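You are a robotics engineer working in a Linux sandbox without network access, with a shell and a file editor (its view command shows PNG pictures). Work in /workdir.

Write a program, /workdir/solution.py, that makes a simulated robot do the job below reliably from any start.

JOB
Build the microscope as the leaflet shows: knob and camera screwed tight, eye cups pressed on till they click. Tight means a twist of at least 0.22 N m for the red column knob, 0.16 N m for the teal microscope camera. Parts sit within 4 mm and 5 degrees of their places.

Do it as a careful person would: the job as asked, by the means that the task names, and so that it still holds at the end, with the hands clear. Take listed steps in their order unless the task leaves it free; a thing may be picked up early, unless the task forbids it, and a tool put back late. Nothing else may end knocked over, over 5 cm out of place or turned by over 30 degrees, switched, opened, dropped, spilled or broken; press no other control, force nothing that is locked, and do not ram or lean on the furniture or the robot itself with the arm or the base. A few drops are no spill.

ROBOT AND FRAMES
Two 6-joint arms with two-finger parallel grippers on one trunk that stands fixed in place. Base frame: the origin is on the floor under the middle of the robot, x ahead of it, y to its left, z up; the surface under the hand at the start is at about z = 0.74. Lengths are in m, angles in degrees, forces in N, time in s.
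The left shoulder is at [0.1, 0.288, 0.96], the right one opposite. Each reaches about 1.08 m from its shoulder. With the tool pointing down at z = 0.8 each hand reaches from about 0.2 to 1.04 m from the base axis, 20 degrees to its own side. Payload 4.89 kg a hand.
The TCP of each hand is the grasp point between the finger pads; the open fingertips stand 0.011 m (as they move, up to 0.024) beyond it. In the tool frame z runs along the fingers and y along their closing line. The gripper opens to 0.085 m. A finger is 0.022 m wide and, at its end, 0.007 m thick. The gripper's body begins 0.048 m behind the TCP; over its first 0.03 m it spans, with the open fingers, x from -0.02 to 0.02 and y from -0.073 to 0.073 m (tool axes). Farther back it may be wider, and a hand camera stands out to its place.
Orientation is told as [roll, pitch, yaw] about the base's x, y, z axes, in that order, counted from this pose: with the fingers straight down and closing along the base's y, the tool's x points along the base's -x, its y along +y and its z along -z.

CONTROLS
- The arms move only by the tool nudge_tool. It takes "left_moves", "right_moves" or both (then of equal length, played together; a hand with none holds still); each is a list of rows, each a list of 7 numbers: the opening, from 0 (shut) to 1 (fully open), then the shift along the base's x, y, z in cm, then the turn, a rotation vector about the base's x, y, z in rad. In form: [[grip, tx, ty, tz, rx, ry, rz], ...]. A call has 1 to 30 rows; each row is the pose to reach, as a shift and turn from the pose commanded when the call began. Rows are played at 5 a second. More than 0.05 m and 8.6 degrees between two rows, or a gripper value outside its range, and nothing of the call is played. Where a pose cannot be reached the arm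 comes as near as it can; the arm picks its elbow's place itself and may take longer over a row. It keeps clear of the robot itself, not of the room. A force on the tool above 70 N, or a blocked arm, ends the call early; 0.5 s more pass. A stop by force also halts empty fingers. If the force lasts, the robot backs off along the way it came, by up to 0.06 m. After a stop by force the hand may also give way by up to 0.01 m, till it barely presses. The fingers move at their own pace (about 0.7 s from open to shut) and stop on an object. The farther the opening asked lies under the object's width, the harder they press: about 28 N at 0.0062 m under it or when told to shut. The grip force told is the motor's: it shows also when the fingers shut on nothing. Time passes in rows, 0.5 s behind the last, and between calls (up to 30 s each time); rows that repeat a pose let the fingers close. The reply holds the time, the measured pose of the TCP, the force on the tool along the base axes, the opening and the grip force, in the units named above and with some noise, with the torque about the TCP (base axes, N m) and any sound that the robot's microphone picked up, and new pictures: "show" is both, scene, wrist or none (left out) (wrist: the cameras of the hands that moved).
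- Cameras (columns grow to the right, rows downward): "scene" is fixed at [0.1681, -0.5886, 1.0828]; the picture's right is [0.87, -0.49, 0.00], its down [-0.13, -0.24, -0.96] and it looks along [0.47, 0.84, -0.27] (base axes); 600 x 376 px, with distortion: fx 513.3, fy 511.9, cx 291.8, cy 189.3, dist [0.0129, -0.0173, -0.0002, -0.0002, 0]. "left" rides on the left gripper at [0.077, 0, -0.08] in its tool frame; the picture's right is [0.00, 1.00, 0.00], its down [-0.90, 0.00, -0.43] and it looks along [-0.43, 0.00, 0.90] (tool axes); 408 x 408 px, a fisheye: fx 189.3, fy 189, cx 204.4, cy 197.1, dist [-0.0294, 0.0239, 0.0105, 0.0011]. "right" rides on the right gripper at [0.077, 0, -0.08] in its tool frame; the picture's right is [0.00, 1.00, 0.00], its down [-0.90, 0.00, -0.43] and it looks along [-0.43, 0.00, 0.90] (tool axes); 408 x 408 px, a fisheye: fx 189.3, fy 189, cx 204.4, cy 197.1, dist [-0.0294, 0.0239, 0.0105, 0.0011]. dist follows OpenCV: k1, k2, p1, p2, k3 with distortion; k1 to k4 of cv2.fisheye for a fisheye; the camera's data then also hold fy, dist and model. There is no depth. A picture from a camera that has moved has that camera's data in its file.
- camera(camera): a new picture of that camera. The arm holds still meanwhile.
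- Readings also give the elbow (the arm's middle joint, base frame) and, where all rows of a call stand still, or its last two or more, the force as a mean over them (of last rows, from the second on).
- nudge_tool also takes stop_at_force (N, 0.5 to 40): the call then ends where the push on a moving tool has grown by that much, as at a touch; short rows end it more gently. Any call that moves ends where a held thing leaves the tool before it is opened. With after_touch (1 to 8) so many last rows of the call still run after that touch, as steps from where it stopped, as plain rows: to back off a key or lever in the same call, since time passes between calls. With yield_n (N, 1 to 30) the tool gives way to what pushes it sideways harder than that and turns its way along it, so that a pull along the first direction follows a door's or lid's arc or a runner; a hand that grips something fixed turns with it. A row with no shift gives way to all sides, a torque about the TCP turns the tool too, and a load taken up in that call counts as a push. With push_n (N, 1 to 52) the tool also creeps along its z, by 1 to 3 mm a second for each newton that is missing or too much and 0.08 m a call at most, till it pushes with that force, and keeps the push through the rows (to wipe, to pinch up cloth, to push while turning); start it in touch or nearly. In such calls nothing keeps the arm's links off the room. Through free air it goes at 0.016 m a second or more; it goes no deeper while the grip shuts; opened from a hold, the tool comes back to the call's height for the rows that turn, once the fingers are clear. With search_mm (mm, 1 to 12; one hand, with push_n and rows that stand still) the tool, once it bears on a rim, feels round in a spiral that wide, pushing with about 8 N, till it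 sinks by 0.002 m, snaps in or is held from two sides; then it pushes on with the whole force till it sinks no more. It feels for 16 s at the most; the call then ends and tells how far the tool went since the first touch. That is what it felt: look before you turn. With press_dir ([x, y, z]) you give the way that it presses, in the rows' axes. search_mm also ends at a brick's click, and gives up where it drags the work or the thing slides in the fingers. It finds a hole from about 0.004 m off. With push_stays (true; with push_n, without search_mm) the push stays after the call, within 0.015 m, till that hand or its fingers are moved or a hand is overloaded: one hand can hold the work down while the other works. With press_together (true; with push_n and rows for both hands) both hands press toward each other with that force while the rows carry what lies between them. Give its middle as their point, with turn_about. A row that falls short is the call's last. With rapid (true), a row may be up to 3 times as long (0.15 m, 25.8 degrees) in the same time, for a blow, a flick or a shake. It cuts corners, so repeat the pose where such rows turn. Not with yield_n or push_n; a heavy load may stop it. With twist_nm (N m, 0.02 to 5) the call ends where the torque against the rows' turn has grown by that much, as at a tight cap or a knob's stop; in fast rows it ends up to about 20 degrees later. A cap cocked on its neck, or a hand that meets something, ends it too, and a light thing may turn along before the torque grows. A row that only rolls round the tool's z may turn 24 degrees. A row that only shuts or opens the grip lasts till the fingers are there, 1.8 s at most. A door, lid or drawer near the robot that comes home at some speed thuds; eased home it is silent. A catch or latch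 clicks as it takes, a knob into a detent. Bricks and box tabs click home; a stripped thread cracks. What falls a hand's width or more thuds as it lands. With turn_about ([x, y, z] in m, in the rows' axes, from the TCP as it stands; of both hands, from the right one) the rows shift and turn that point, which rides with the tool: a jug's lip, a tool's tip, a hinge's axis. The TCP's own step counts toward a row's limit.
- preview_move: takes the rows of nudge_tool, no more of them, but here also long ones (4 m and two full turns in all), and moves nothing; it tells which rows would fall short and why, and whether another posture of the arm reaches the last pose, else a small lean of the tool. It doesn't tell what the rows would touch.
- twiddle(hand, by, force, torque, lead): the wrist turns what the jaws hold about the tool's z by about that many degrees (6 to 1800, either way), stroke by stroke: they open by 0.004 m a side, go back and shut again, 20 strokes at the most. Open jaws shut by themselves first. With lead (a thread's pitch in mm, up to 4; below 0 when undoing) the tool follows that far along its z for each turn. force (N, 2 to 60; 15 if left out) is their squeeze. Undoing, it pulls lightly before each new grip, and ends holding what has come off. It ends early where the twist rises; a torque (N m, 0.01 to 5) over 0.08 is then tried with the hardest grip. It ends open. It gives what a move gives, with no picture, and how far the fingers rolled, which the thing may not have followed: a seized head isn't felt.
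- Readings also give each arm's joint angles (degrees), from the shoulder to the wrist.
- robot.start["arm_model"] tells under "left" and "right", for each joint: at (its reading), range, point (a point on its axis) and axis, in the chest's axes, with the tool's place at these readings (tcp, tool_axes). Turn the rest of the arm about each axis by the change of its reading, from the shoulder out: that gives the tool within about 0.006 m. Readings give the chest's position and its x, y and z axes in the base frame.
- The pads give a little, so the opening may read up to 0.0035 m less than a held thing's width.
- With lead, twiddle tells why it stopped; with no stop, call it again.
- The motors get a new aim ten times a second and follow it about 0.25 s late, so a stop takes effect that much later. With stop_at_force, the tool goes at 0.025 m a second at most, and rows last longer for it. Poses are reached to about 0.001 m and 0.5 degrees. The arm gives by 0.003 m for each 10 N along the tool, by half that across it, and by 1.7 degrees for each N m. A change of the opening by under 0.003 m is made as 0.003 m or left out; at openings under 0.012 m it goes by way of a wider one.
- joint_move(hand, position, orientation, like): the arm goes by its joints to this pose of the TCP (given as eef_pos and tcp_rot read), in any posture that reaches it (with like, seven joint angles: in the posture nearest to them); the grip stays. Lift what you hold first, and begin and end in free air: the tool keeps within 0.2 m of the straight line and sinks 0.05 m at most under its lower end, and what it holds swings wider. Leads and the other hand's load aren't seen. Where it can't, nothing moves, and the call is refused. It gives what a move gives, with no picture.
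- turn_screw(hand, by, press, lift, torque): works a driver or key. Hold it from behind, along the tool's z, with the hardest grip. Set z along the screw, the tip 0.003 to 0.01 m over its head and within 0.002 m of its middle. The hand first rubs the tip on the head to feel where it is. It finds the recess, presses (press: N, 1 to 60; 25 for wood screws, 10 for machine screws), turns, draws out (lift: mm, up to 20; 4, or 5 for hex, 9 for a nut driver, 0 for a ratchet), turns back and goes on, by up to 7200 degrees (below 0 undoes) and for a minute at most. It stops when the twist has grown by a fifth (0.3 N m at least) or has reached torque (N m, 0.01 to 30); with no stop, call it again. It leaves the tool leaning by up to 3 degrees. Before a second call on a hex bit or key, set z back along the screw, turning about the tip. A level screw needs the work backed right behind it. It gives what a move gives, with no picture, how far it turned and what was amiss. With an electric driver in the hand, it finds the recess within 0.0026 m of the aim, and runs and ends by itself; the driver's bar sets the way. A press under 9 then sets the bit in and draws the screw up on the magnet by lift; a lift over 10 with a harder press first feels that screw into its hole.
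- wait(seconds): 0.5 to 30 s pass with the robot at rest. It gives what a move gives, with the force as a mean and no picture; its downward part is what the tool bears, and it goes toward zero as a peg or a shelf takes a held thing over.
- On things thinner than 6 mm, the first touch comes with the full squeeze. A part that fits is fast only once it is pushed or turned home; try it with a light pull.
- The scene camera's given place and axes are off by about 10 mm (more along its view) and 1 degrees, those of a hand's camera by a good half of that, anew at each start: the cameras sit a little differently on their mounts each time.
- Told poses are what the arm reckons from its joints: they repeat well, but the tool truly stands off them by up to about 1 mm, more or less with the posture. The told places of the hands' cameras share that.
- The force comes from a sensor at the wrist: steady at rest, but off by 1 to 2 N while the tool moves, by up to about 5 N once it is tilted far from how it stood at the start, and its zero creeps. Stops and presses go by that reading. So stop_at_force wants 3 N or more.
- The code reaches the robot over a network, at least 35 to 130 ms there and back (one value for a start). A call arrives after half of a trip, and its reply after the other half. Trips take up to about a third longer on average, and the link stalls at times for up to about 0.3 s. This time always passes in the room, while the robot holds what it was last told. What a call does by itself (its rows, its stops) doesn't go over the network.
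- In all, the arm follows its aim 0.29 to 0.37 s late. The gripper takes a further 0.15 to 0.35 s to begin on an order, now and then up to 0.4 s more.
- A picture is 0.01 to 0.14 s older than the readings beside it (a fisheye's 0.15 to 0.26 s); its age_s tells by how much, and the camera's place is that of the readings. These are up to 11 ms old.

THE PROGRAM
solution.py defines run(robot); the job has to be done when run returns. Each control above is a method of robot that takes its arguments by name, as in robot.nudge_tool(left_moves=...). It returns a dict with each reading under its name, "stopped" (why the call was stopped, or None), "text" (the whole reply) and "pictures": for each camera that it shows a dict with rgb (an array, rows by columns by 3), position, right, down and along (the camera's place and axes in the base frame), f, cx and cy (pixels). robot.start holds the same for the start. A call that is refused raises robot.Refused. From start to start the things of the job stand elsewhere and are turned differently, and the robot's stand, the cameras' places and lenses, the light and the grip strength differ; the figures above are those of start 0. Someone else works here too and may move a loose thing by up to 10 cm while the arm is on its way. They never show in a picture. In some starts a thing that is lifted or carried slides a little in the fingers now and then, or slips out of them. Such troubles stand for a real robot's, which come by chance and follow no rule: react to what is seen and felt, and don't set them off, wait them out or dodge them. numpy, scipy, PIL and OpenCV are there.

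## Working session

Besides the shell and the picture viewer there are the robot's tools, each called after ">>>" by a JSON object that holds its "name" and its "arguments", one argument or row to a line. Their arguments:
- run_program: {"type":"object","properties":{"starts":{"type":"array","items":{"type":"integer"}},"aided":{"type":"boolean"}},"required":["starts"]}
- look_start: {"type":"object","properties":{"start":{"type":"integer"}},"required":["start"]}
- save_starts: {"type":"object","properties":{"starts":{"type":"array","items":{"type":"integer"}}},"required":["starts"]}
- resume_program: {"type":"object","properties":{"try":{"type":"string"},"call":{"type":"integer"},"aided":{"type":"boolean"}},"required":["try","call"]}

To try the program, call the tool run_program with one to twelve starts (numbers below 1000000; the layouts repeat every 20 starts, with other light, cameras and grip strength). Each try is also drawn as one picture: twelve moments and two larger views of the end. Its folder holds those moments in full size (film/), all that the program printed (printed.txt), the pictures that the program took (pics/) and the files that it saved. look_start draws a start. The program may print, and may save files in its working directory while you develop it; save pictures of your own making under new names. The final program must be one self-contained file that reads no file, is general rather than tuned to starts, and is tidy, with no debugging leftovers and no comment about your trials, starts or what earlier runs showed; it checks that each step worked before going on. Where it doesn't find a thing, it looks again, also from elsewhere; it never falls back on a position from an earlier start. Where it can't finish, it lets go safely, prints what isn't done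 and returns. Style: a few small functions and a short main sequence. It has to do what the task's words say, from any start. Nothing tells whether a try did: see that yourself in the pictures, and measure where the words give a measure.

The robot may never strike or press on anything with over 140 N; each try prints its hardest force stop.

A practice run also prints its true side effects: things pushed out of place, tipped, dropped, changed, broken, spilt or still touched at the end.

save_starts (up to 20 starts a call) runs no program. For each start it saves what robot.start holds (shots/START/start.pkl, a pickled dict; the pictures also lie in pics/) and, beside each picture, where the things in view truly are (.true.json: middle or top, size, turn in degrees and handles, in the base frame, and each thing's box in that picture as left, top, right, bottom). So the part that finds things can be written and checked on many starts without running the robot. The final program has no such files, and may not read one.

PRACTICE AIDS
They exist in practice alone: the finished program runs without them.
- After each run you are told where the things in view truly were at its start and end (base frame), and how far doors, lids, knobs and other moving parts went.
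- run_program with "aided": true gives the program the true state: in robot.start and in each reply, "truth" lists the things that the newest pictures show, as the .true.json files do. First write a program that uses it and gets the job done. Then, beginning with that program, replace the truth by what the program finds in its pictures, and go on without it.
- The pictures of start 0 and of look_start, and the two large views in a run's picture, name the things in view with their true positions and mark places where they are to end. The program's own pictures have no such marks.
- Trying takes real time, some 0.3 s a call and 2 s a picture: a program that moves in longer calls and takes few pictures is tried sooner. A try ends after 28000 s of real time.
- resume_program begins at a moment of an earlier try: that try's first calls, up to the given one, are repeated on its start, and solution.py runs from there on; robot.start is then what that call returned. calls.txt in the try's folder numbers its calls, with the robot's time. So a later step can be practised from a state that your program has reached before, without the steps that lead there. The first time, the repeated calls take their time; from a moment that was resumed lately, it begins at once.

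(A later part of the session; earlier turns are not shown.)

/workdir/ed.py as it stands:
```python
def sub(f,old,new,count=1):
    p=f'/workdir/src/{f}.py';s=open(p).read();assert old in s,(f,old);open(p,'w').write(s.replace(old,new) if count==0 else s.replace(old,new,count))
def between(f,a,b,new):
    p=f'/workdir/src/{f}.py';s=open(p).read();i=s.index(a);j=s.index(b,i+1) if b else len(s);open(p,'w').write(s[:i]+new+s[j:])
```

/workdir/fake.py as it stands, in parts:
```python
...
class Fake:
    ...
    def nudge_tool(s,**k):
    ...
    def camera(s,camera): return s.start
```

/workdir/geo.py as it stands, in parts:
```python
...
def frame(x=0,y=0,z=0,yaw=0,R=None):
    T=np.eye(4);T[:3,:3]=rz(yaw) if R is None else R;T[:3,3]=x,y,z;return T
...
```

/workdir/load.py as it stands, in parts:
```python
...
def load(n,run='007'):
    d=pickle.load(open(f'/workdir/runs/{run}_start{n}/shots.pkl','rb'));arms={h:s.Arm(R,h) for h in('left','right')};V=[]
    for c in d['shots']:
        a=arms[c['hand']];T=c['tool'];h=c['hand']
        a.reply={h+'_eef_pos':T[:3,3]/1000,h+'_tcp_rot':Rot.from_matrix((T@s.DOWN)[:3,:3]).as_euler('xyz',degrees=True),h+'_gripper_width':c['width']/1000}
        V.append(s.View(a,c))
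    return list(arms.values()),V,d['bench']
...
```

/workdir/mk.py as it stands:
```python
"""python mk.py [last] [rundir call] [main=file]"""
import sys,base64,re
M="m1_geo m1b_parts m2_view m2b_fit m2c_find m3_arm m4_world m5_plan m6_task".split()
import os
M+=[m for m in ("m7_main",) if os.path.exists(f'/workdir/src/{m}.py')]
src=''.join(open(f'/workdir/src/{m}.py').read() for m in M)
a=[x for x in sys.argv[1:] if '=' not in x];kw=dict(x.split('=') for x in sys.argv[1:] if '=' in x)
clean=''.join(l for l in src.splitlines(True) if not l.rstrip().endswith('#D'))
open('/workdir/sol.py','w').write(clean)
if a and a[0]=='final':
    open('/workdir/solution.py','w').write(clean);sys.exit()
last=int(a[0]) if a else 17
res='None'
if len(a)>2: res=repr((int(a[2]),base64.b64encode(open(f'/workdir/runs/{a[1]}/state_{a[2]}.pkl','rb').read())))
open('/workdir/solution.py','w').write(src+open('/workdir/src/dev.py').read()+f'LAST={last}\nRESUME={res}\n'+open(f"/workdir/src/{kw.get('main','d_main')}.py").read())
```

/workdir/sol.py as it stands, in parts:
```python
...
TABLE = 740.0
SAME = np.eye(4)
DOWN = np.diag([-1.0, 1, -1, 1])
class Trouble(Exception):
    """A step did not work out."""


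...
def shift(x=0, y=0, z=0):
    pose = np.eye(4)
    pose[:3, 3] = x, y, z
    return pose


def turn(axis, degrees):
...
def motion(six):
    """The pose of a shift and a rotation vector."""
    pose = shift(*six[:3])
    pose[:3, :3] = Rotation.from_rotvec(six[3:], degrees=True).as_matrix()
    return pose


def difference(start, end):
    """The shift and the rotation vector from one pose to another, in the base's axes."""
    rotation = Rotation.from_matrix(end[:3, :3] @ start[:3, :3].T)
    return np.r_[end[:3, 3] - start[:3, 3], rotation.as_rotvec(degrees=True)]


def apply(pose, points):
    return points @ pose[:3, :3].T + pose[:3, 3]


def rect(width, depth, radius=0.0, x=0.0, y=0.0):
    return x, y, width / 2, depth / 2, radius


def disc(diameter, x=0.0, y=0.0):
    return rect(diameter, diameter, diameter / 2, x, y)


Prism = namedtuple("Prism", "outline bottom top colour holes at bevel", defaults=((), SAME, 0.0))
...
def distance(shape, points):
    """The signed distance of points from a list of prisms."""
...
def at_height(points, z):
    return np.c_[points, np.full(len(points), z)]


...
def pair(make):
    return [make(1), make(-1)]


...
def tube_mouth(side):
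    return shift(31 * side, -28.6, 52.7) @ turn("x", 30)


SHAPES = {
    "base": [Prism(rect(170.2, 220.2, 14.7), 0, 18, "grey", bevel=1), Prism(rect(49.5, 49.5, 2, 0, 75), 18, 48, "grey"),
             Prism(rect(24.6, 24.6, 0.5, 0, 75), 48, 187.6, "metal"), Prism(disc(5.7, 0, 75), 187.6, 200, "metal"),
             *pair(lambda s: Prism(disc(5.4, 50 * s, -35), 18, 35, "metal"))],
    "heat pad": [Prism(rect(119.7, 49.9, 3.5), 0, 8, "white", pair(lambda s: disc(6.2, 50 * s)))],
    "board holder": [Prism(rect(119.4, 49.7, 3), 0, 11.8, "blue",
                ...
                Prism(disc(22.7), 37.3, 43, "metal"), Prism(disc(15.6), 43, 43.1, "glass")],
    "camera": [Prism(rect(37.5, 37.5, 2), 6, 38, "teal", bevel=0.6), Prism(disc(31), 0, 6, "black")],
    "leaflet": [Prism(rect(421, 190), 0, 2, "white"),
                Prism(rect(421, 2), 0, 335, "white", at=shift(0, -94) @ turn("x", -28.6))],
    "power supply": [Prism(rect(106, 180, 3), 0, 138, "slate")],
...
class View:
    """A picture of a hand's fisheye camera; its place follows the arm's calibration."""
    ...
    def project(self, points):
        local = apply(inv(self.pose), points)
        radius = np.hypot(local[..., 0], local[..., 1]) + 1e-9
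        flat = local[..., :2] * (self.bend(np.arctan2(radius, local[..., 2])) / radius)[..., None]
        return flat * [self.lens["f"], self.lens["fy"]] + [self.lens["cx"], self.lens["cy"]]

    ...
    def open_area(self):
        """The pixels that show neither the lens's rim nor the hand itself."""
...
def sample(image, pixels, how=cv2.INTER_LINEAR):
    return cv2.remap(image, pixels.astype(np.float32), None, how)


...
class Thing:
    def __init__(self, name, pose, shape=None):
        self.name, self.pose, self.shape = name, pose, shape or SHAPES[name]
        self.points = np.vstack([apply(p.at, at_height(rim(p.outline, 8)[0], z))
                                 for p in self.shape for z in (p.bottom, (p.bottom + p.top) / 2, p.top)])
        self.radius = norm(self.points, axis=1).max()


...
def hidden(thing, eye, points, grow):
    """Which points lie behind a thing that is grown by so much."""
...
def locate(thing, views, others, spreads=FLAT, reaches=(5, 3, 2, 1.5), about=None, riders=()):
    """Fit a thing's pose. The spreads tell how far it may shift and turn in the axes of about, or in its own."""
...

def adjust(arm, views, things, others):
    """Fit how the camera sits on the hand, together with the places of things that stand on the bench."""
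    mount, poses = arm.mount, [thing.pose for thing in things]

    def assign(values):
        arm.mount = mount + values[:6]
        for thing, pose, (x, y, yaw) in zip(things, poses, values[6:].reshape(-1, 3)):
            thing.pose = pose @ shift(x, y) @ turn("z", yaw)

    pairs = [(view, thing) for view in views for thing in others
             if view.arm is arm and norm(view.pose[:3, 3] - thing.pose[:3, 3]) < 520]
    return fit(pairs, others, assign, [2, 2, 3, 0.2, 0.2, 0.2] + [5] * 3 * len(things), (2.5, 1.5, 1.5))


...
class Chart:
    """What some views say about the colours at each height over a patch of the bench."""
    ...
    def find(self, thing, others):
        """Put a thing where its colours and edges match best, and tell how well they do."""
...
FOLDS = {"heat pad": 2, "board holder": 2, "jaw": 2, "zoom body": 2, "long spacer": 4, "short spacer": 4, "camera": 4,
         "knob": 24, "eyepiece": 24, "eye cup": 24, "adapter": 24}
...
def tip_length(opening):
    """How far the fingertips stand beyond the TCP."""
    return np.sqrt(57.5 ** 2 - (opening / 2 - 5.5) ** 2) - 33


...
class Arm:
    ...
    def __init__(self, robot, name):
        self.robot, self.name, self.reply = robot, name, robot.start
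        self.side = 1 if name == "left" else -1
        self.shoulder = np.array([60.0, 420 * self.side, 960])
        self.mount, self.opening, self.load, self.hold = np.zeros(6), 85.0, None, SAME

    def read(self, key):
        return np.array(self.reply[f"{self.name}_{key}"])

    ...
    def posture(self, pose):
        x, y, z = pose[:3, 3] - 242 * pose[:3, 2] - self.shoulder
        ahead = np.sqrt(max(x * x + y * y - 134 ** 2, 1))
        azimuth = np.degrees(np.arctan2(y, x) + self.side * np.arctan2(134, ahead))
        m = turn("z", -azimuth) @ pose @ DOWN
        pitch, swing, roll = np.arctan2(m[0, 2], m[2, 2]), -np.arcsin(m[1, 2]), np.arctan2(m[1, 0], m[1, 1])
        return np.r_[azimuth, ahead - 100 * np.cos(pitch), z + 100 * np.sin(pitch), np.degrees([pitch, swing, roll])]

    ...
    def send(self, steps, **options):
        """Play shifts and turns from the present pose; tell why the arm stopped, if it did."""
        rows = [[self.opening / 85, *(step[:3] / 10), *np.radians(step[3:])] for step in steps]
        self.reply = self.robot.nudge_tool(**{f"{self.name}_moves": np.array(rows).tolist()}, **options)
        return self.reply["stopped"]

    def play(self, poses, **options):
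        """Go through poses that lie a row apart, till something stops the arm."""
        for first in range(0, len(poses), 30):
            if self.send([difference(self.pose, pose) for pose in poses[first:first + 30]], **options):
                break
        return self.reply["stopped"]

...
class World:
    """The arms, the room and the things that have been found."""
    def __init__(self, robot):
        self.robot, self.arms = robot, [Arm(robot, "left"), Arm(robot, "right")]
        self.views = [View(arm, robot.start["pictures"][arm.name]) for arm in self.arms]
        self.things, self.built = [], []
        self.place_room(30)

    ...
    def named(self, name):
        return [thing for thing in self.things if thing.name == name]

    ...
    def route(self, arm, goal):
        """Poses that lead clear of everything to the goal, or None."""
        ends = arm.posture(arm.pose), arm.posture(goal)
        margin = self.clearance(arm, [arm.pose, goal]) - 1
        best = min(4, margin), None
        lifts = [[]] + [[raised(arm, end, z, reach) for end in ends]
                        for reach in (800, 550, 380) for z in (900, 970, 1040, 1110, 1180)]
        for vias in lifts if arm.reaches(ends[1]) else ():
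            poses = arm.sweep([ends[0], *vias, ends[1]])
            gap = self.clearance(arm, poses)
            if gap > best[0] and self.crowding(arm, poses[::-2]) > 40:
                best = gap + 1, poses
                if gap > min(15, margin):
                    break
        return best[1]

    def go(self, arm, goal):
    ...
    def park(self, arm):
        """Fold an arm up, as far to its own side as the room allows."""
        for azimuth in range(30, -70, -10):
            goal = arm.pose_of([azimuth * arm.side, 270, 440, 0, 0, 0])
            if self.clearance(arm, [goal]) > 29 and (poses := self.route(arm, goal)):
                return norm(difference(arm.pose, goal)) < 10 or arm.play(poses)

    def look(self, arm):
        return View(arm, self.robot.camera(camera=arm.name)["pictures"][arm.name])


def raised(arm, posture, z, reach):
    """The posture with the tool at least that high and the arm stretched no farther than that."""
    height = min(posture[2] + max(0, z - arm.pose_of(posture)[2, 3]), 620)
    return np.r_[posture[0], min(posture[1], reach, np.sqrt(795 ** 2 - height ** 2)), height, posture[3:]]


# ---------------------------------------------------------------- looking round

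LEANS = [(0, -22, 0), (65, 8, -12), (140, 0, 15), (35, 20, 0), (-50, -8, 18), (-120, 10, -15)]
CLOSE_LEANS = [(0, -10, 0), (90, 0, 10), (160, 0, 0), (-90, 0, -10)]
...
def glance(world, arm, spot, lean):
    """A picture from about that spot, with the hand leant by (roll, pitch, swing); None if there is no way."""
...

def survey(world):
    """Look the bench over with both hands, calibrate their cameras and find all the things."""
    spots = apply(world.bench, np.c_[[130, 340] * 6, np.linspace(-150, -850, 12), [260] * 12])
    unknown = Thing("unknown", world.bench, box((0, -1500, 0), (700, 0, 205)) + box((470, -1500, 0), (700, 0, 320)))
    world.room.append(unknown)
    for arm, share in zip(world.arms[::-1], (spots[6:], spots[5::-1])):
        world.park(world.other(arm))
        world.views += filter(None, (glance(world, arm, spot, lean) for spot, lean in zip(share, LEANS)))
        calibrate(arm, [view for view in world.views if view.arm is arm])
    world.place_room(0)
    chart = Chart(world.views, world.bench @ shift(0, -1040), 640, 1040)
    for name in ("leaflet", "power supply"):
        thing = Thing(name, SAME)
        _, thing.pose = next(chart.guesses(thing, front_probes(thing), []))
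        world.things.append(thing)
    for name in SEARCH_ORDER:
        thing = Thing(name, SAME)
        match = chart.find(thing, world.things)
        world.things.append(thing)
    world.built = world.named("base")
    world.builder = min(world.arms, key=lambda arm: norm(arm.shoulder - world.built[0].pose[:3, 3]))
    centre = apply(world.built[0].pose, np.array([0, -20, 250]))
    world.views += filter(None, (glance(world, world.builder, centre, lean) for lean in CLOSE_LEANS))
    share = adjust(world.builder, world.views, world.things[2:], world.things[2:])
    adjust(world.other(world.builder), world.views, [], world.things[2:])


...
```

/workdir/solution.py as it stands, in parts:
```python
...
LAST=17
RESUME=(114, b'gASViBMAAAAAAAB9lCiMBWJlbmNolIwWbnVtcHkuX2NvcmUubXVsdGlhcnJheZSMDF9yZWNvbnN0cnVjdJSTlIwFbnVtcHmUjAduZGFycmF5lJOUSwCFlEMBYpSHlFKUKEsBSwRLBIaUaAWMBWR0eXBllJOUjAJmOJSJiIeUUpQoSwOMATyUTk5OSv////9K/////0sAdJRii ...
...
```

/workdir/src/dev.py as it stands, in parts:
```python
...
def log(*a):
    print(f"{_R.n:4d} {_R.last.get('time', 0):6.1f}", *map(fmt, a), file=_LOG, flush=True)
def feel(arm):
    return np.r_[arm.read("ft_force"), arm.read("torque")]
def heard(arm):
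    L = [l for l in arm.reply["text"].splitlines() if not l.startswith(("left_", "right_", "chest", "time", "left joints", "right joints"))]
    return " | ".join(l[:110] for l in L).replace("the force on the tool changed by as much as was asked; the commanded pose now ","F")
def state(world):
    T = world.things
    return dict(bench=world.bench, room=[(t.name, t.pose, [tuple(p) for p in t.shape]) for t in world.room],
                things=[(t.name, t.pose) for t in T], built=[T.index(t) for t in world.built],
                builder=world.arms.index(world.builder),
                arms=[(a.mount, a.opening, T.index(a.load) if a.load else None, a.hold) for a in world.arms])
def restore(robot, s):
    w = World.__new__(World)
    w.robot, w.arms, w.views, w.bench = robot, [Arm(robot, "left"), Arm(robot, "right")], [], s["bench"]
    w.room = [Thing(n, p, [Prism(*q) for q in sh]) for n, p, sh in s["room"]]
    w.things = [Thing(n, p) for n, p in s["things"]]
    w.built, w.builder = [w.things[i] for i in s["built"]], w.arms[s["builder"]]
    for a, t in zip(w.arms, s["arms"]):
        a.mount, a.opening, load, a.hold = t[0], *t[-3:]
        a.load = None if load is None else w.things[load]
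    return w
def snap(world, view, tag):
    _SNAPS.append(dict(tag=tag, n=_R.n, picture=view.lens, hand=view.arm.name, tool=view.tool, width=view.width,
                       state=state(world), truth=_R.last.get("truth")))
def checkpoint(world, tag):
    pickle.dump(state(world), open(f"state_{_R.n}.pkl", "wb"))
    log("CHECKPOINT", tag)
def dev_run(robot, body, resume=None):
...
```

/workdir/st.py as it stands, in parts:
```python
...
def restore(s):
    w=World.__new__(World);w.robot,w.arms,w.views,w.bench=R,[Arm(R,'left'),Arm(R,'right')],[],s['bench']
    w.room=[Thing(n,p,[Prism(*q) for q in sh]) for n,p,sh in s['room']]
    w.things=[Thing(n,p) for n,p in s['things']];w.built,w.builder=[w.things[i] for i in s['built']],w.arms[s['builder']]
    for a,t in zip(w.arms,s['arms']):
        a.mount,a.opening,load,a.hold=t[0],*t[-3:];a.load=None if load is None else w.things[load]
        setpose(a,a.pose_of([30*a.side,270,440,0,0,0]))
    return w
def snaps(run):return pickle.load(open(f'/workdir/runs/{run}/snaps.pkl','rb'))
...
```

View /workdir/v/a.png

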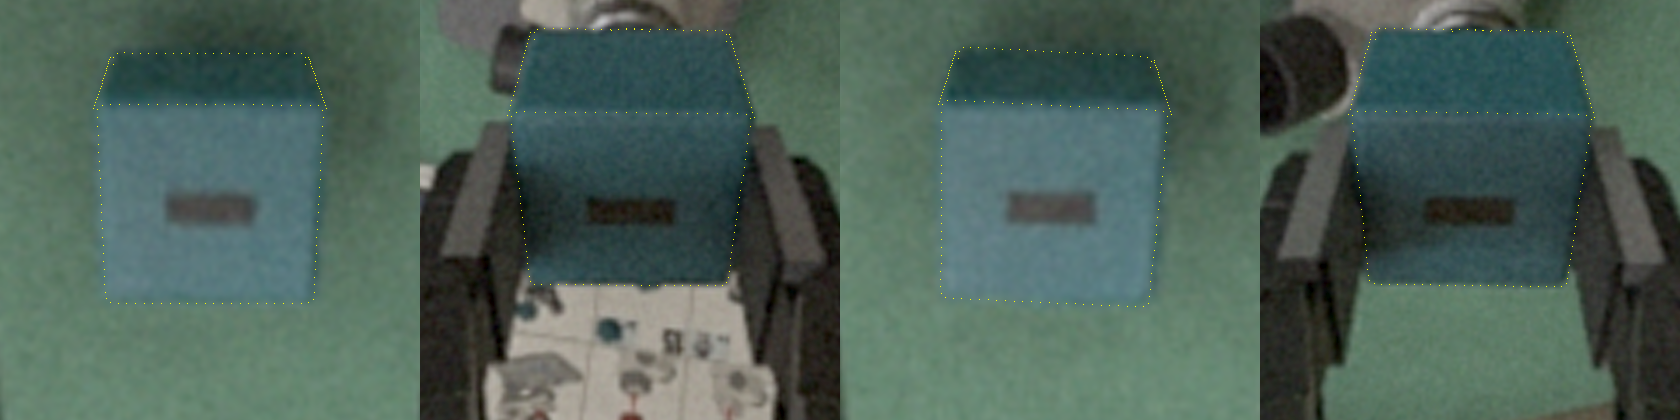

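```bash
cd /workdir && cp -r src src_old && cat > src/m5_plan.py <<'EOF'


# ---------------------------------------------------------------- choosing grasps

TILTS = (0, 10, -10, 20, -20, 30, -30, 40, -40, 50, -50)
BACK, LIFT, ROUGH = 85, 40, 10

# Where the pads go (x, y and their lowest z), the turns of the closing line from the part's y, the width, a handicap,
# the hand's tilts, and how much wider it opens. A rough grip only serves to fetch a part from afar.
Grip = namedtuple("Grip", "x y low yaws width cost tilts ajar", defaults=(0, TILTS, 12))
GRIPS = {
    "heat pad": [Grip(x, 0, 1.5, [0], 50, abs(x) / 20) for x in (0, -20, 20)]
    + [Grip(x, 0, 1.5, [-25, 25], 50, ROUGH, (40, -40, 55, -55), 35) for x in (-42, 42)],
    "board holder": [Grip(0, 0, 2, [0], 50), Grip(0, 0, 4, [90], 39.3, 4, ajar=6)],
    "jaw": [Grip(0, 0, 14, [90], 16), Grip(0, 0, 14.5, [0], 40, 0.5)],
    "long spacer": [Grip(0, 0, 20, [0], 36)],
    "short spacer": [Grip(0, 0, 5, [0], 36)],
    "ring light": [Grip(0, y, 1.5, [90, 270], 28.2, abs(y - 18) / 10) for y in (10, 18, 26)]
    + [Grip(0, 63, 8, [90, 270], 40, 3), Grip(0, 63, 11.5, [0, 180], 40, 4)],
    "focus arm": [Grip(0, 56, 26, [90, 270], 44), Grip(0, 26, 22, [90, 270], 72.6, 1),
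                  Grip(0, 45, 24, [0, 180], 73.8, 4)],
    "knob": [Grip(0, 0, 3, [0], 33.6)],
    "zoom body": [Grip(0, 0, 50, [0], 56), Grip(0, 0, 44, [90], 69.5, 1)],
    "head": [Grip(0, 22, 7, [90, 270], 56), Grip(0, 23.3, 32, range(0, 360, 30), 30, 3)],
    "eyepiece": [Grip(0, 0, 23, [0], 30)],
    "eye cup": [Grip(0, 12.5, 8, [0], 6, 0, [0], 14.5)]
    + pair(lambda s: Grip(-3.2 * s, 13.8, 7, [0], 6, 0, s * np.array([30, 40, 50]), 14.5)),
    "adapter": [Grip(0, 0, 23, [0], 30.3)],
    "camera": [Grip(0, 0, 23, [0], 37.8)],
}
Grasp = namedtuple("Grasp", "cost tool tilt width ajar")
Hold = namedtuple("Hold", "cost arm grasp pose")
Plan = namedtuple("Plan", "cost arm grasp part source target ferry")
NO_PLAN = Plan(np.inf, *[None] * 6)


def cheapest(*options):
    return min(options, key=lambda option: option[0])


def grasps(name):
    """The tool's poses in a part's frame."""
    for grip in GRIPS[name]:
        for tilt, yaw in itertools.product(grip.tilts, grip.yaws):
            height = grip.low + 11 * abs(np.sin(np.radians(tilt))) + 6 * np.cos(np.radians(tilt))
            lean = turn("z", yaw) @ turn("y", tilt) @ DOWN @ shift(z=6 - tip_length(grip.width))
            yield Grasp(grip.cost + abs(tilt) / 10, shift(grip.x, grip.y, height) @ lean, tilt, grip.width,
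                        min(85, grip.width + grip.ajar))


def strain(arm, pose, grasp, lift):
    """How awkward it is to hold a part at a pose, lift it and draw back from it; infinite if out of reach."""
    tools = pose @ grasp.tool, pose @ shift(z=lift) @ grasp.tool, pose @ grasp.tool @ shift(z=-BACK)
    postures = np.array([arm.posture(tool) for tool in tools])
    if not all(map(arm.reaches, postures)):
        return np.inf
    return max(0, np.hypot(*postures[:, 1:3].T).max() - 780) / 15 + (np.abs(postures[:, 5]).max() / 150) ** 2


def tightness(world, arm, part, pose, grasp, lift):
    """How tight it is for the hand to come, grip and lift there; infinite if it would touch something."""
    ajar = np.vstack([arm.body(pose @ grasp.tool @ shift(z=-z), grasp.ajar) for z in (0, 15, 35, 60, BACK)])
    balls = np.vstack([ajar] + [arm.body(pose @ shift(z=z) @ grasp.tool, grasp.width) for z in np.linspace(0, lift, 4)])
    if (distance(part.shape, apply(inv(pose), ajar[:, :3])) - ajar[:, 3]).min() < 1.5 or world.gap(balls, [part]) < 0.8:
        return np.inf
    balls[balls[:, 3] < 8, :3] += 8 * pose[:3, 2]
    gap = world.gap(balls, [part])
    return max(0, 10 - gap) ** 2 / 20 if gap > 2.5 else np.inf


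def stance(world, arm, part, pose, grasp, lift):
    """The cost and the pose of the turn of a symmetric part that suits the arm best."""
    turned = [pose @ turn("z", yaw) for yaw in range(0, 360, 360 // FOLDS.get(part.name, 1))]
    best = np.inf, None
    for cost, option in sorted(((strain(arm, option, grasp, lift), option) for option in turned), key=lambda o: o[0]):
        if cost < best[0] - 0.1:
            best = cheapest(best, (cost + tightness(world, arm, part, option, grasp, lift), option))
    return best


def holds(world, part, pose, lift):
    """The ways for either arm to hold a part at a pose, best first."""
    found = []
    for arm, grasp in itertools.product(world.arms, grasps(part.name)):
        cost, turned = stance(world, arm, part, pose, grasp, lift)
        found.append(Hold(cost + grasp.cost + 2 * (arm is not world.builder), arm, grasp, turned))
    return sorted((hold for hold in found if hold.cost < np.inf), key=lambda hold: hold.cost)


def best_at(world, part, options, pose, limit=np.inf):
    """The best of some holds that serves at a pose on the bench too: the cost of both, the hold and that pose."""
    best = limit, None, None
    for hold in options:
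        if hold.cost < best[0]:
            cost, turned = stance(world, hold.arm, part, pose, hold.grasp, LIFT)
            best = cheapest(best, (hold.cost + cost, hold, turned))
    return best


def free_spots(world, part):
    """Poses on the bench with room round them for the part, the roomiest first."""
    spots = []
    for x, y in itertools.product(range(70, 400, 30), range(-780, -100, 30)):
        for yaw in range(0, 360 // FOLDS.get(part.name, 1), 45):
            pose = world.bench @ shift(x, y) @ turn("z", yaw)
            points = apply(pose, part.points[::3])
            gap = world.gap(at_height(points, 0), [part, world.room[0]])
            if gap > 18 and apply(inv(world.bench), points)[:, 0].min() > 25:
                spots.append((norm(pose[:3, 3] - part.pose[:3, 3]) / 100 - gap, pose))
    return [pose for _, pose in sorted(spots, key=lambda spot: spot[0])]


def make_plan(world, part, seat, lift, upright):
    """The best way to bring a part to its seat, or else to ferry it to a spot from where that can be done."""
    fittings = [hold for hold in holds(world, part, seat, lift)
                if hold.grasp.cost < ROUGH and not (upright and hold.grasp.tilt)]
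    cost, fitting, source = best_at(world, part, fittings, part.pose)
    best = Plan(cost, fitting.arm, fitting.grasp, part, source, fitting.pose, False) if fitting else NO_PLAN
    pickings = holds(world, part, part.pose, LIFT) if fittings and cost > fittings[0].cost + 3 else []
    for count, spot in enumerate(free_spots(world, part) if pickings else ()):
        least = pickings[0].cost + fittings[0].cost + 2
        if best.cost < least + count / 25:
            break
        onward = best_at(world, part, fittings, spot, best.cost - pickings[0].cost - 2)[0] + 2
        cost, picking, target = best_at(world, part, pickings, spot, best.cost - onward) if onward < np.inf else [None] * 3
        if picking:
            best = Plan(cost + onward, picking.arm, picking.grasp, part, picking.pose, target, True)
    return best
EOF
python - <<'EOF'
from ed import *
sub('m1b_parts','''Prism(disc(31), 0, 6, "black")],
''','''Prism(disc(31), 0, 6, "black")],
    "socket": [Prism(rect(14.5, 5), 38, 38.1, "black")],
''')
sub('m3_arm','''        self.reply = self.robot.nudge_tool(**{f"{self.name}_moves": np.array(rows).tolist()}, **options)
        return''','''        self.reply = self.robot.nudge_tool(**{f"{self.name}_moves": np.array(rows).tolist()}, **options)
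        if self.reply["stopped"] and not options: log("STOPPED", heard(self), self.width)  #D
        if "heard" in self.reply["text"]: log("HEARD", heard(self))  #D
        if self.load and self.width < 2:
            part, self.load = self.load, None
            part.pose, part.missing = shift(*(self.pose @ self.hold)[:2, 3], TABLE), True
            raise Trouble(f"the {part.name} slipped out of the hand")
        return''')
sub('m2b_fit','''        self.name, self.pose, self.shape = name, pose, shape or SHAPES[name]
''','''        self.name, self.pose, self.shape, self.missing = name, pose, shape or SHAPES[name], False
''')
sub('m2b_fit','''def adjust(''','''def in_sight(view, thing, others):
    """The share of a thing that a view should show."""
    places = apply(thing.pose, thing.points)
    seen = sample(view.open_area.astype(np.uint8), view.project(places)[None], cv2.INTER_NEAREST)[0] > 0
    for other in set(others) - {thing}:
        seen[seen] = ~hidden(other, view.pose[:3, 3], places[seen], 2)
    return seen.mean()


def adjust(''')
sub('m4_world','''        self.things, self.built = [], []
''','''        self.things, self.built, self.confirmed = [], [], set()
''')
sub('m4_world','''        lifts = [[]] + [[raised(arm, end, z, reach) for end in ends]
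                        for reach in (800, 550, 380) for z in (900, 970, 1040, 1110, 1180)]
''','''        lifts = [[raised(arm, end, z, reach) for end in ends]
                 for reach in (800, 550, 380) for z in (900, 970, 1040, 1110, 1180)] + [[]]
''')
sub('m4_world','''        return View(arm, self.robot.camera(camera=arm.name)["pictures"][arm.name])
''','''        return View(arm, self.robot.camera(camera=arm.name)["pictures"][arm.name])

    def inspect(self, view):
        """Mark the loose things that a picture does not show where they were."""
        for thing in set(self.things[2:]) - {*self.built, *self.confirmed, view.arm.load}:
            if norm(thing.pose[:3, 3] - view.pose[:3, 3]) < 420 and in_sight(view, thing, self.things) > 0.5:
                trial = Thing(thing.name, thing.pose)
                share = locate(trial, [view], set(self.things) - {thing}, (2, 2, 0, 0, 0, 3), (3, 1.5))
                thing.missing |= share < 0.33
                if share < 0.33: log("MISSING", thing.name, share); snap(self, view, "missing")  #D
''')
sub('m4_world','''def survey(world):''','''def find_again(world, thing):
    """Look for a thing round its last place, and then farther round."""
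    place, views = thing.pose[:3, 3] * [1, 1, 0], []
    arm = min(world.arms, key=lambda arm: norm(arm.shoulder - place) - 150 * (arm is world.builder))
    for reach in (0, 120, 250):
        spots = place + reach * np.array([[0, 1, 0], [-1, 0, 0], [0, -1, 0], [1, 0, 0]]) + [0, 0, TABLE + 230]
        views += filter(None, (glance(world, arm, spot, lean) for spot, lean in zip(spots, CLOSE_LEANS)))
        half = 130 + thing.radius + reach
        chart = Chart(views, world.bench @ shift(*apply(inv(world.bench), place)[:2] - half), 2 * half, 2 * half)
        trial = Thing(thing.name, SAME)
        match = chart.find(trial, [other for other in world.things if other is not thing and not other.missing])
        log("again", thing.name, match, difference(thing.pose, trial.pose)); [snap(world, v, "again") for v in views[-4:]]  #D
        if match > 0.25:
            thing.pose, thing.missing = trial.pose, False
            return world.confirmed.add(thing)
    raise Trouble(f"the {thing.name} is not to be found")


def survey(world):''')
EOF
cat > src/m6_task.py <<'EOF'


# ---------------------------------------------------------------- taking and carrying parts

def line(start, end, step):
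    """Poses from one pose to another, no more than a step apart, with a rest at the end."""
    gap, origin = difference(start, end), start[:3, 3]
    count = int(max(norm(gap[:3]) / step, norm(gap[3:]) / 5)) + 1
    return [shift(*origin) @ motion(gap * min(1, k / count)) @ shift(*-origin) @ start for k in range(1, count + 2)]


def slide(arm, goal, step=20, **options):
    return arm.play(line(arm.pose, goal, step), **options)


def grip(arm, opening):
    arm.opening = opening
    arm.play([arm.pose] * 2)


def take(world, plan):
    """Check a part and its neighbours from close by, grip it and lift it."""
    arm, grasp, part = plan.arm, plan.grasp, plan.part
    part.pose, arm.opening, arm.grasp = plan.source, grasp.ajar, grasp
    world.go(arm, part.pose @ grasp.tool @ shift(z=-BACK))
    view = world.look(arm)
    share = locate(part, [view], world.things)
    log("before grasp", share, difference(plan.source, part.pose)); snap(world, view, "pre")  #D
    part.missing = share < (0.2 if part in world.confirmed else 0.38)
    world.inspect(view)
    if any(thing.missing for thing in world.things):
        raise Trouble("something is not where it was")
    tool = part.pose @ grasp.tool
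    slide(arm, tool @ shift(z=20 - BACK))
    blocked = slide(arm, tool, stop_at_force=6)
    if not blocked:
        grip(arm, SQUEEZE.get(part.name, 0))
    log("gripped", blocked, arm.width, arm.read("grip_force"), feel(arm), difference(arm.pose, tool))  #D
    if blocked or (abs(arm.width - grasp.width) > 3.5 and grasp.cost < ROUGH):
        grip(arm, grasp.ajar)
        slide(arm, tool @ shift(z=-BACK))
        part.missing = True
        raise Trouble(f"the hand did not get hold of the {part.name}")
    arm.load, arm.hold, arm.source = part, inv(arm.pose) @ part.pose, part.pose
    slide(arm, shift(z=LIFT) @ arm.pose)


def see_hold(arm, view):
    """Find how the load sits in the hand: as it was gripped, unless a slid pose matches clearly better."""
    part, results = arm.load, []
    for spreads, reaches, handicap in (((2, 1, 0, 0, 0, 0), (3, 2, 1.5), 0), ((5, 1, 5, 1, 8, 1), (6, 4, 3, 2, 1.5), 0.12)):
        part.pose = arm.pose @ arm.hold
        results.append((locate(part, [view], [], spreads, reaches, arm.pose) - handicap, part.pose))
        log("hold", results[-1][0] + handicap, difference(SAME, inv(arm.pose) @ part.pose @ inv(arm.hold)), arm.width)  #D
    share, part.pose = max(results, key=lambda result: result[0])
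    arm.hold = inv(arm.pose) @ part.pose
    return share


def height(arm, seat):
    return (inv(seat) @ arm.pose @ arm.hold)[2, 3]


def lower(arm, seat, z, step, force):
    """Move the load along its seat's axis to a height, or till it bears; tell the height that it got to."""
    slide(arm, shift(*(z - height(arm, seat)) * seat[:3, 2]) @ arm.pose, step, stop_at_force=force)
    log("lower", z, "at", difference(SAME, inv(seat) @ arm.pose @ arm.hold), feel(arm), heard(arm)[:30])  #D
    return height(arm, seat)


def release(arm, opening):
    part, arm.load = arm.load, None
    part.pose = arm.pose @ arm.hold
    grip(arm, opening)
    slide(arm, arm.pose @ shift(z=-BACK))


def set_down(world, arm, spot):
    """Put the load on the bench."""
    part = arm.load
    world.go(arm, spot @ shift(z=LIFT) @ inv(arm.hold))
    see_hold(arm, world.look(arm))
    slide(arm, spot @ shift(z=15) @ inv(arm.hold))
    lower(arm, spot, -4, 2, 4)
    release(arm, arm.grasp.ajar)
    part.pose, view = spot, world.look(arm)
    part.missing = locate(part, [view], world.things) < 0.38
    log("set down", part.missing, difference(spot, part.pose)); snap(world, view, "down")  #D


# ---------------------------------------------------------------- fitting parts

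# A part, the part that takes it, its seat in that one's frame, and how deep it goes in.
Step = namedtuple("Step", "part host seat depth")
STEPS = [Step("heat pad", "base", shift(0, -35, 18), 17), Step("board holder", "base", shift(0, -35, 26), 9),
         *pair(lambda s: Step("jaw", "board holder", shift(28 * s), 12)),
         Step("long spacer", "base", shift(0, 75, 48), 140), Step("ring light", "base", shift(0, 12, 88), 100),
         Step("focus arm", "base", shift(0, 15, 116), 72), Step("short spacer", "base", shift(0, 75, 166), 22),
         Step("knob", "base", shift(0, 75, 188), 12), Step("zoom body", "focus arm", shift(0, -50, -15), 33),
         Step("head", "zoom body", shift(0, -5.3, 74.3), 10),
         *pair(lambda s: Step("eyepiece", "head", tube_mouth(s) @ shift(z=-20), 20)),
         *[Step("eye cup", "eyepiece", shift(z=43), 6)] * 2,
         Step("adapter", "head", shift(0, 23.3, 31.5), 20), Step("camera", "adapter", shift(z=37.3), 6)]
HOVER = 16
SQUEEZE = {}

# The twist that counts as tight, the twist to stop at, and the pushes to tighten with: a firm push keeps the adapter,
# which is loose in its tube, from turning with the camera.
Thread = namedtuple("Thread", "tight limit pushes")
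THREADS = {"knob": Thread(0.27, 0.33, [3] * 5), "camera": Thread(0.19, 0.28, [32, 34, 36, 38, 38])}


def aim(world, arm, host, seat, depth):
    """Bring the load over its seat, by what the camera shows of both; tell the seat's pose."""
    world.go(arm, host.pose @ seat @ shift(z=depth + HOVER) @ inv(arm.hold))
    view, before = world.look(arm), host.pose
    see_hold(arm, view)
    share = locate(world.built[0], [view], world.things, (2, 2, 0, 0, 0, 1), (3, 2, 1.5), riders=world.built)
    log("stack", share, difference(SAME, inv(before) @ host.pose))  #D
    if host is not world.built[0]:
        share = locate(host, [view], world.things, (0.5, 0.5, 0, 0, 0, 0.5), (2, 1.5))
        log("host", share, difference(SAME, inv(before) @ host.pose))  #D
    snap(world, view, "hover")  #D
    for z in depth + HOVER - 2, depth + 2:
        slide(arm, host.pose @ seat @ shift(z=z) @ inv(arm.hold), 6)
    return host.pose @ seat


def insert(arm, seat, depth):
    """Slide the load home, feeling round wherever it catches."""
    for _ in range(3):
        if depth > 24:
            lower(arm, seat, depth - 4, 1, 8)
        if lower(arm, seat, -3, 1 if depth < 24 else 3, 8) < 1.5:
            return True
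        arm.play([arm.pose] * 3, push_n=8, search_mm=3, press_dir=(-seat[:3, 2]).tolist())
        depth = height(arm, seat)
        log("search", difference(SAME, inv(seat) @ arm.pose @ arm.hold), feel(arm), heard(arm))  #D
    return depth < 4


def roll(arm, degrees, step, **options):
    """Turn the hand about its own axis, clockwise as seen from behind it."""
    angles = np.linspace(0, degrees, int(abs(degrees) / step) + 2)[1:]
    return arm.send([np.r_[0, 0, 0, arm.pose[:3, 2] * angle] for angle in angles], **options)


def regrip(arm, seat):
    """Open the hand, turn it back by whole quarter turns and grip again at the same height on the load."""
    spot = arm.pose[:3, 3] + [0, 0, max(0, 0.5 - height(arm, seat))]
    grip(arm, 64)
    roll(arm, -90 * ((165 - arm.posture(arm.pose)[5]) // 90), 22)
    arm.opening = 0
    arm.play([shift(*spot - arm.pose[:3, 3]) @ arm.pose] * 2)


def screw(arm, seat, thread):
    """Run the load down its thread stroke by stroke, and tighten it."""
    lower(arm, seat, -1, 1, 4)
    pushes = list(thread.pushes)
    for stroke in range(16):
        stopped = roll(arm, min(arm.posture(arm.pose)[5] + 160, 330), 12, push_n=3, twist_nm=0.15)
        log("stroke", difference(SAME, inv(seat) @ arm.pose @ arm.hold)[:3], arm.posture(arm.pose)[5], feel(arm), heard(arm)[:60])  #D
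        regrip(arm, seat)
        while pushes and (stopped or stroke > 6 and pushes[0] > 3):
            zero = arm.read("torque")[2]
            stopped = roll(arm, 32, 2.5, push_n=pushes.pop(0), twist_nm=thread.limit)
            twist = abs(arm.read("torque")[2] - zero)
            log("tighten", twist, height(arm, seat), arm.posture(arm.pose)[5], feel(arm), heard(arm)[:60])  #D
            if (stopped or twist > thread.tight) and height(arm, seat) < 3:
                return True
            regrip(arm, seat)
            stopped = twist > 0.12
    return False


def square_up(world, arm, seat):
    """Turn the camera, with the adapter under it, till its socket lies as in the leaflet."""
    regrip(arm, seat)
    view = world.look(arm)
    sockets = [Thing("socket", arm.pose @ arm.hold @ turn("z", yaw)) for yaw in (0, 90)]
    socket = max(sockets, key=lambda socket: locate(socket, [view], [], (2, 2, 0, 0, 0, 0), (3, 2)))
    roll(arm, difference(world.built[0].pose, socket.pose)[5] % 180, 8)


def press(arm, seat):
    """Press an eye cup on with a fingertip on either side of its rim, till it snaps."""
    start, axis, lean = arm.pose, seat[:3, 2], arm.pose[:3, 0] @ seat[:3, 2]
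    touch = shift(*seat[:3, 3] + 15.8 * axis - start[:3, 3]) @ start @ shift(11 * np.sign(lean.round(1)), 0, -tip_length(26))
    arm.opening = 26
    slide(arm, touch @ shift(z=-30))
    slide(arm, shift(*6 * axis) @ touch)
    snapped = False
    for force in (20, 28, 35):
        slide(arm, shift(*-14 * axis) @ touch, 1.5, stop_at_force=force)
        log("press", force, (inv(seat) @ arm.pose)[:3, 3] - (inv(seat) @ touch)[:3, 3], feel(arm))  #D
        if snapped := "snap" in arm.reply["text"]:
            break
        slide(arm, shift(*3 * axis) @ touch)
    slide(arm, start)
    return snapped


def fit_load(world, arm, step, seat):
    """Put the load that hovers over its seat home, let go of it and look whether it stays."""
    part, opening = arm.load, arm.grasp.ajar
    if part.name in THREADS:
        done = screw(arm, seat, THREADS[part.name])
        if not done:
            release(arm, 64)
            raise Defeat(f"the {part.name} did not get tight")
        if part.name == "camera":
            square_up(world, arm, seat)
    elif not (lower(arm, seat, -1, 1, 6) < 3.5 if part.name == "eye cup" else insert(arm, seat, step.depth)):
        lower(arm, seat, step.depth + HOVER, 4, 15)
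        raise Trouble(f"the {part.name} did not go in")
    release(arm, opening)
    if part.name == "eye cup" and not press(arm, seat):
        log("NO SNAP")  #D
    part.pose = shift(*seat[:3, 3] - part.pose[:3, 3]) @ part.pose
    view, before = world.look(arm), part.pose
    share = locate(part, [view], world.things, (1, 1, 3, 2, 2, 2), (4, 3, 2, 1.5))  #D
    log("released free", share, difference(SAME, inv(before) @ part.pose)); part.pose = before  #D
    share = locate(part, [view], world.things, (1, 1, 0.3, 0.5, 0.5, 1), (3, 2, 1.5))
    log("released", share, difference(SAME, inv(before) @ part.pose)); snap(world, view, "post")  #D
    world.built.append(part)
    world.inspect(view)


def attempt(world, step):
    """Fit a step's part, or bring it within reach."""
    hosts = [thing for thing in world.built if thing.name == step.host]
    host = hosts[sum(thing.name == step.part for thing in world.built) % len(hosts)]
    if FOLDS.get(host.name) == 2 and abs(difference(host.pose, world.built[0].pose)[5]) > 90:
        host.pose = host.pose @ turn("z", 180)
    plan = cheapest(*(make_plan(world, part, host.pose @ step.seat, step.depth + HOVER, part.name in THREADS)
                      for part in world.named(step.part) if part not in world.built))
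    if not plan.arm:
        raise Defeat(f"the {step.part} is out of reach")
    log("plan", plan.cost, plan.arm.name, difference(DOWN, plan.grasp.tool), plan.grasp.width, "FERRY" * plan.ferry)  #D
    take(world, plan)
    if plan.ferry:
        set_down(world, plan.arm, plan.target)
    else:
        fit_load(world, plan.arm, step, aim(world, plan.arm, host, inv(host.pose) @ plan.target, step.depth))


def tidy(world):
    """Put back what a hand still holds, and find what is missing."""
    for arm in world.arms:
        if arm.load:
            set_down(world, arm, arm.source)
    for thing in world.things:
        if thing.missing:
            find_again(world, thing)


def build(world, step):
    """Do one step of the leaflet, in several attempts if need be."""
    count, world.confirmed = len(world.built), set()
    for _ in range(8):
        checkpoint(world, "==== " + step.part)  #D
        try:
            tidy(world)
            attempt(world, step)
        except Trouble as trouble:
            log("TROUBLE", trouble)  #D
            print(f"{step.part}: {trouble}")
        if len(world.built) > count:
            return
    raise Defeat(f"the {step.part} could not be fitted")
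EOF
python - <<'EOF'
from ed import *
sub('m1_geo','''    """A step did not work out."""
''','''    """Something did not work out, but may at another attempt."""


class Defeat(Exception):
    """The job cannot be finished."""
''')
sub('m3_arm','''        self.mount, self.opening, self.load, self.hold = np.zeros(6), 85.0, None, SAME
''','''        self.mount, self.opening = np.zeros(6), 85.0
        self.load = self.hold = self.grasp = self.source = None
''')
sub('m4_world','''raise Trouble(f"the {thing.name} is not to be found")''','''raise Defeat(f"the {thing.name} is not to be found")''')
sub('dev','''    w.robot, w.arms, w.views, w.bench =''','''    w.confirmed = set()
    w.robot, w.arms, w.views, w.bench =''')
sub('dev','''    w.built, w.builder =''','''    for i in s.get("missing", ()): w.things[i].missing = True
    for a, (g, source) in zip(w.arms, s.get("grasps", ())): a.grasp, a.source = g and Grasp(*g), source
    w.built, w.builder =''')
sub('dev','''                builder=world''','''                missing=[i for i, t in enumerate(T) if t.missing], grasps=[(a.grasp and tuple(a.grasp), a.source) for a in world.arms],
                builder=world''')
s=open('st.py').read().replace("w=World.__new__(World);","w=World.__new__(World);w.confirmed=set();");open('st.py','w').write(s)
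EOF
cat > src/d_main.py <<'EOF'
def body(robot, world):
    if world is None:
        world = World(robot)
        survey(world)
        pickle.dump([dict(v.lens, hand=v.arm.name, tool=v.tool, width=v.width) for v in world.views], open("views.pkl", "wb"))
    for step in STEPS[len(world.built) - 1:LAST]:
        build(world, step)
    checkpoint(world, "end")
    if LAST == 17:
        for arm in world.arms:
            world.park(arm)
def run(robot):
    dev_run(robot, body, RESUME)
EOF
cat > t_plan.py <<'EOF'
import st,pickle,time,sys
from sol import *
W=pickle.load(open('worlds.pkl','rb'))
def host_of(w,step):
    hosts=[t for t in w.built if t.name==step.host];return hosts[sum(t.name==step.part for t in w.built)%len(hosts)]
if __name__=='__main__':
  for n in map(int,sys.argv[1:]):
    w=st.restore(W[n]);out=[];t=time.time()
    for step in STEPS:
        k=step.part;T=host_of(w,step).pose@step.seat
        c=[p for p in w.named(k) if p not in w.built]
        if not c:
            p=Thing(k,T);w.things.append(p);w.built.append(p);continue
        o=k[:5];show=0
        for i in range(3):
            pl=cheapest(*(make_plan(w,p,T,step.depth+HOVER,k in THREADS) for p in c));show|=pl.cost>(6 if 'long' in k else 2.9)
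            o+=f' {"F"*pl.ferry}{pl.arm.name[0]}{pl.cost:.1f}/{pl.grasp.tilt}/{pl.grasp.width:.0f}' if pl.arm else ' ####'
            p=pl.part or c[0]
            if not pl.ferry:break
            p.pose=pl.target
        if show:out.append(o)
        p.pose=T;w.built.append(p)
    print(n,' | '.join(out),round(time.time()-t),flush=True)
EOF
python mk.py 17; export OMP_NUM_THREADS=1 OPENBLAS_NUM_THREADS=1
(timeout 560 python t_plan.py 0 1 2 3 4 5 6 7 8 9 > /tmp/a.txt 2>&1 &  timeout 560 python t_plan.py 10 11 12 13 14 15 16 17 18 19 > /tmp/b.txt 2>&1; wait); cat /tmp/a.txt /tmp/b.txt
```

```text
Traceback (most recent call last):
  File "/workdir/t_plan.py", line 1, in <module>
    import st,pickle,time,sys
  File "/workdir/st.py", line 3, in <module>
    import sol as S
  File "/workdir/sol.py", line 1159
    part.pose = shift(*seat[:3, 3] - part.pose[:3, 3]) @ part.pose
    ^^^^
IndentationError: expected an indented block after 'if' statement on line 1158
Traceback (most recent call last):
  File "/workdir/t_plan.py", line 1, in <module>
    import st,pickle,time,sys
  File "/workdir/st.py", line 3, in <module>
    import sol as S
  File "/workdir/sol.py", line 1159
    part.pose = shift(*seat[:3, 3] - part.pose[:3, 3]) @ part.pose
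    ^^^^
IndentationError: expected an indented block after 'if' statement on line 1158
```

```bash
cd /workdir && python - <<'EOF'
from ed import *
sub('m6_task','''        log("NO SNAP")  #D
''','''        log("NO SNAP")  #D
        print("An eye cup was pressed on, but not heard to click.")
''')
EOF
python mk.py 17; export OMP_NUM_THREADS=1 OPENBLAS_NUM_THREADS=1
(timeout 560 python t_plan.py 0 1 2 3 4 5 6 7 8 9 > /tmp/a.txt 2>&1 &  timeout 560 python t_plan.py 10 11 12 13 14 15 16 17 18 19 > /tmp/b.txt 2>&1; wait); cat /tmp/a.txt /tmp/b.txt
```

```text
0 heat  l3.5/10/50 | jaw l4.9/40/40 | ring  l3.3/-30/28 39
1  27
2 jaw l2.9/-20/16 | ring  Fl5.5/-10/28 l2.2/-10/28 | knob Fl4.1/-20/34 l0.1/0/34 | head l6.7/30/56 52
3 head l5.3/-20/30 30
4  29
5 ring  Fl4.1/0/28 l1.0/-10/28 32
6 ring  Fl4.6/10/28 l1.0/-10/28 24
7 ring  Fl5.5/-10/28 l2.1/-10/28 | head Fl12.5/-50/30 l0.6/0/56 34
8 board l6.1/-20/39 | ring  l4.9/-30/28 | knob Fr4.2/0/34 l0.0/0/34 | head r8.7/-30/30 36
9  22
10 ring  l8.9/-30/40 32
11  28
12 ring  r9.2/-30/40 | eyepi r3.0/-30/30 | eye c r3.0/-30/6 23
13 ring  Fl4.3/0/28 l2.0/20/28 39
14 ring  Fl8.3/-10/40 l1.1/-10/28 45
15 jaw l3.0/-20/40 | head l6.3/-30/30 26
16 heat  l3.9/10/50 | long  l6.8/-40/36 | head l6.0/-30/30 20
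17 board l6.2/-20/39 | jaw l3.2/-20/40 | head Fr5.7/-10/56 l0.6/0/56 35
18  20
19 heat  #### | eye c r3.1/0/6 21
```

```bash
cd /workdir && export OMP_NUM_THREADS=1 OPENBLAS_NUM_THREADS=1 && cat > t_why.py <<'EOF'
import st,pickle,sys
from sol import *
from t_plan import W
def why(w,arm,p,g,pose):
    tool=pose@g.tool;P=arm.posture(tool)
    if strain(arm,pose,g,LIFT)==np.inf:return f'reach {[round(np.hypot(*arm.posture(T)[1:3])) for T in (tool,tool@shift(z=-BACK),shift(z=LIFT)@tool)]} {P.round()}'
    o=[]
    for nm,T in(('at',tool),('back',tool@shift(z=-BACK)),('lift',shift(z=LIFT)@tool)):
        b=arm.body(T,g.ajar);d=[(distance(t.shape,apply(inv(t.pose),b[:,:3]))-b[:,3],t.name) for t in w.room+w.things]
        dd,n=min(d,key=lambda x:x[0].min());o.append(f'{nm} {n} {dd.min():.0f} ball{dd.argmin()}')
    return ' '.join(o)+f' {P.round()}'
if __name__=='__main__':
  for n,name in((19,'heat pad'),):
    w=st.restore(W[n]);p=w.named(name)[0]
    for a in w.arms:
      for g in grasps(name):
        for y in (0,180):
          o=p.pose@turn('z',y)
          if np.hypot(*a.posture(o@g.tool)[1:3])<830:print(a.name,g.tilt,g.tool[:3,3].round(),why(w,a,p,g,o))
EOF
python t_why.py
```

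```text
left -40 [-51.  -4.  25.] at base -37 ball19 back leaflet -8 ball40 lift base -34 ball19 [ -9. 802. -63. -32. -25. -34.]
left -55 [-53.  -5.  23.] at base -43 ball20 back base -39 ball25 lift base -43 ball20 [  -7.  779. -131.  -46.  -34.  -29.]
left 40 [51.  4. 25.] at base -37 ball19 back leaflet -8 ball97 lift base -34 ball19 [ -9. 802. -63. -32. -25. 146.]
left 55 [53.  5. 23.] at base -43 ball20 back base -39 ball25 lift base -43 ball20 [  -7.  779. -131.  -46.  -34.  151.]
```

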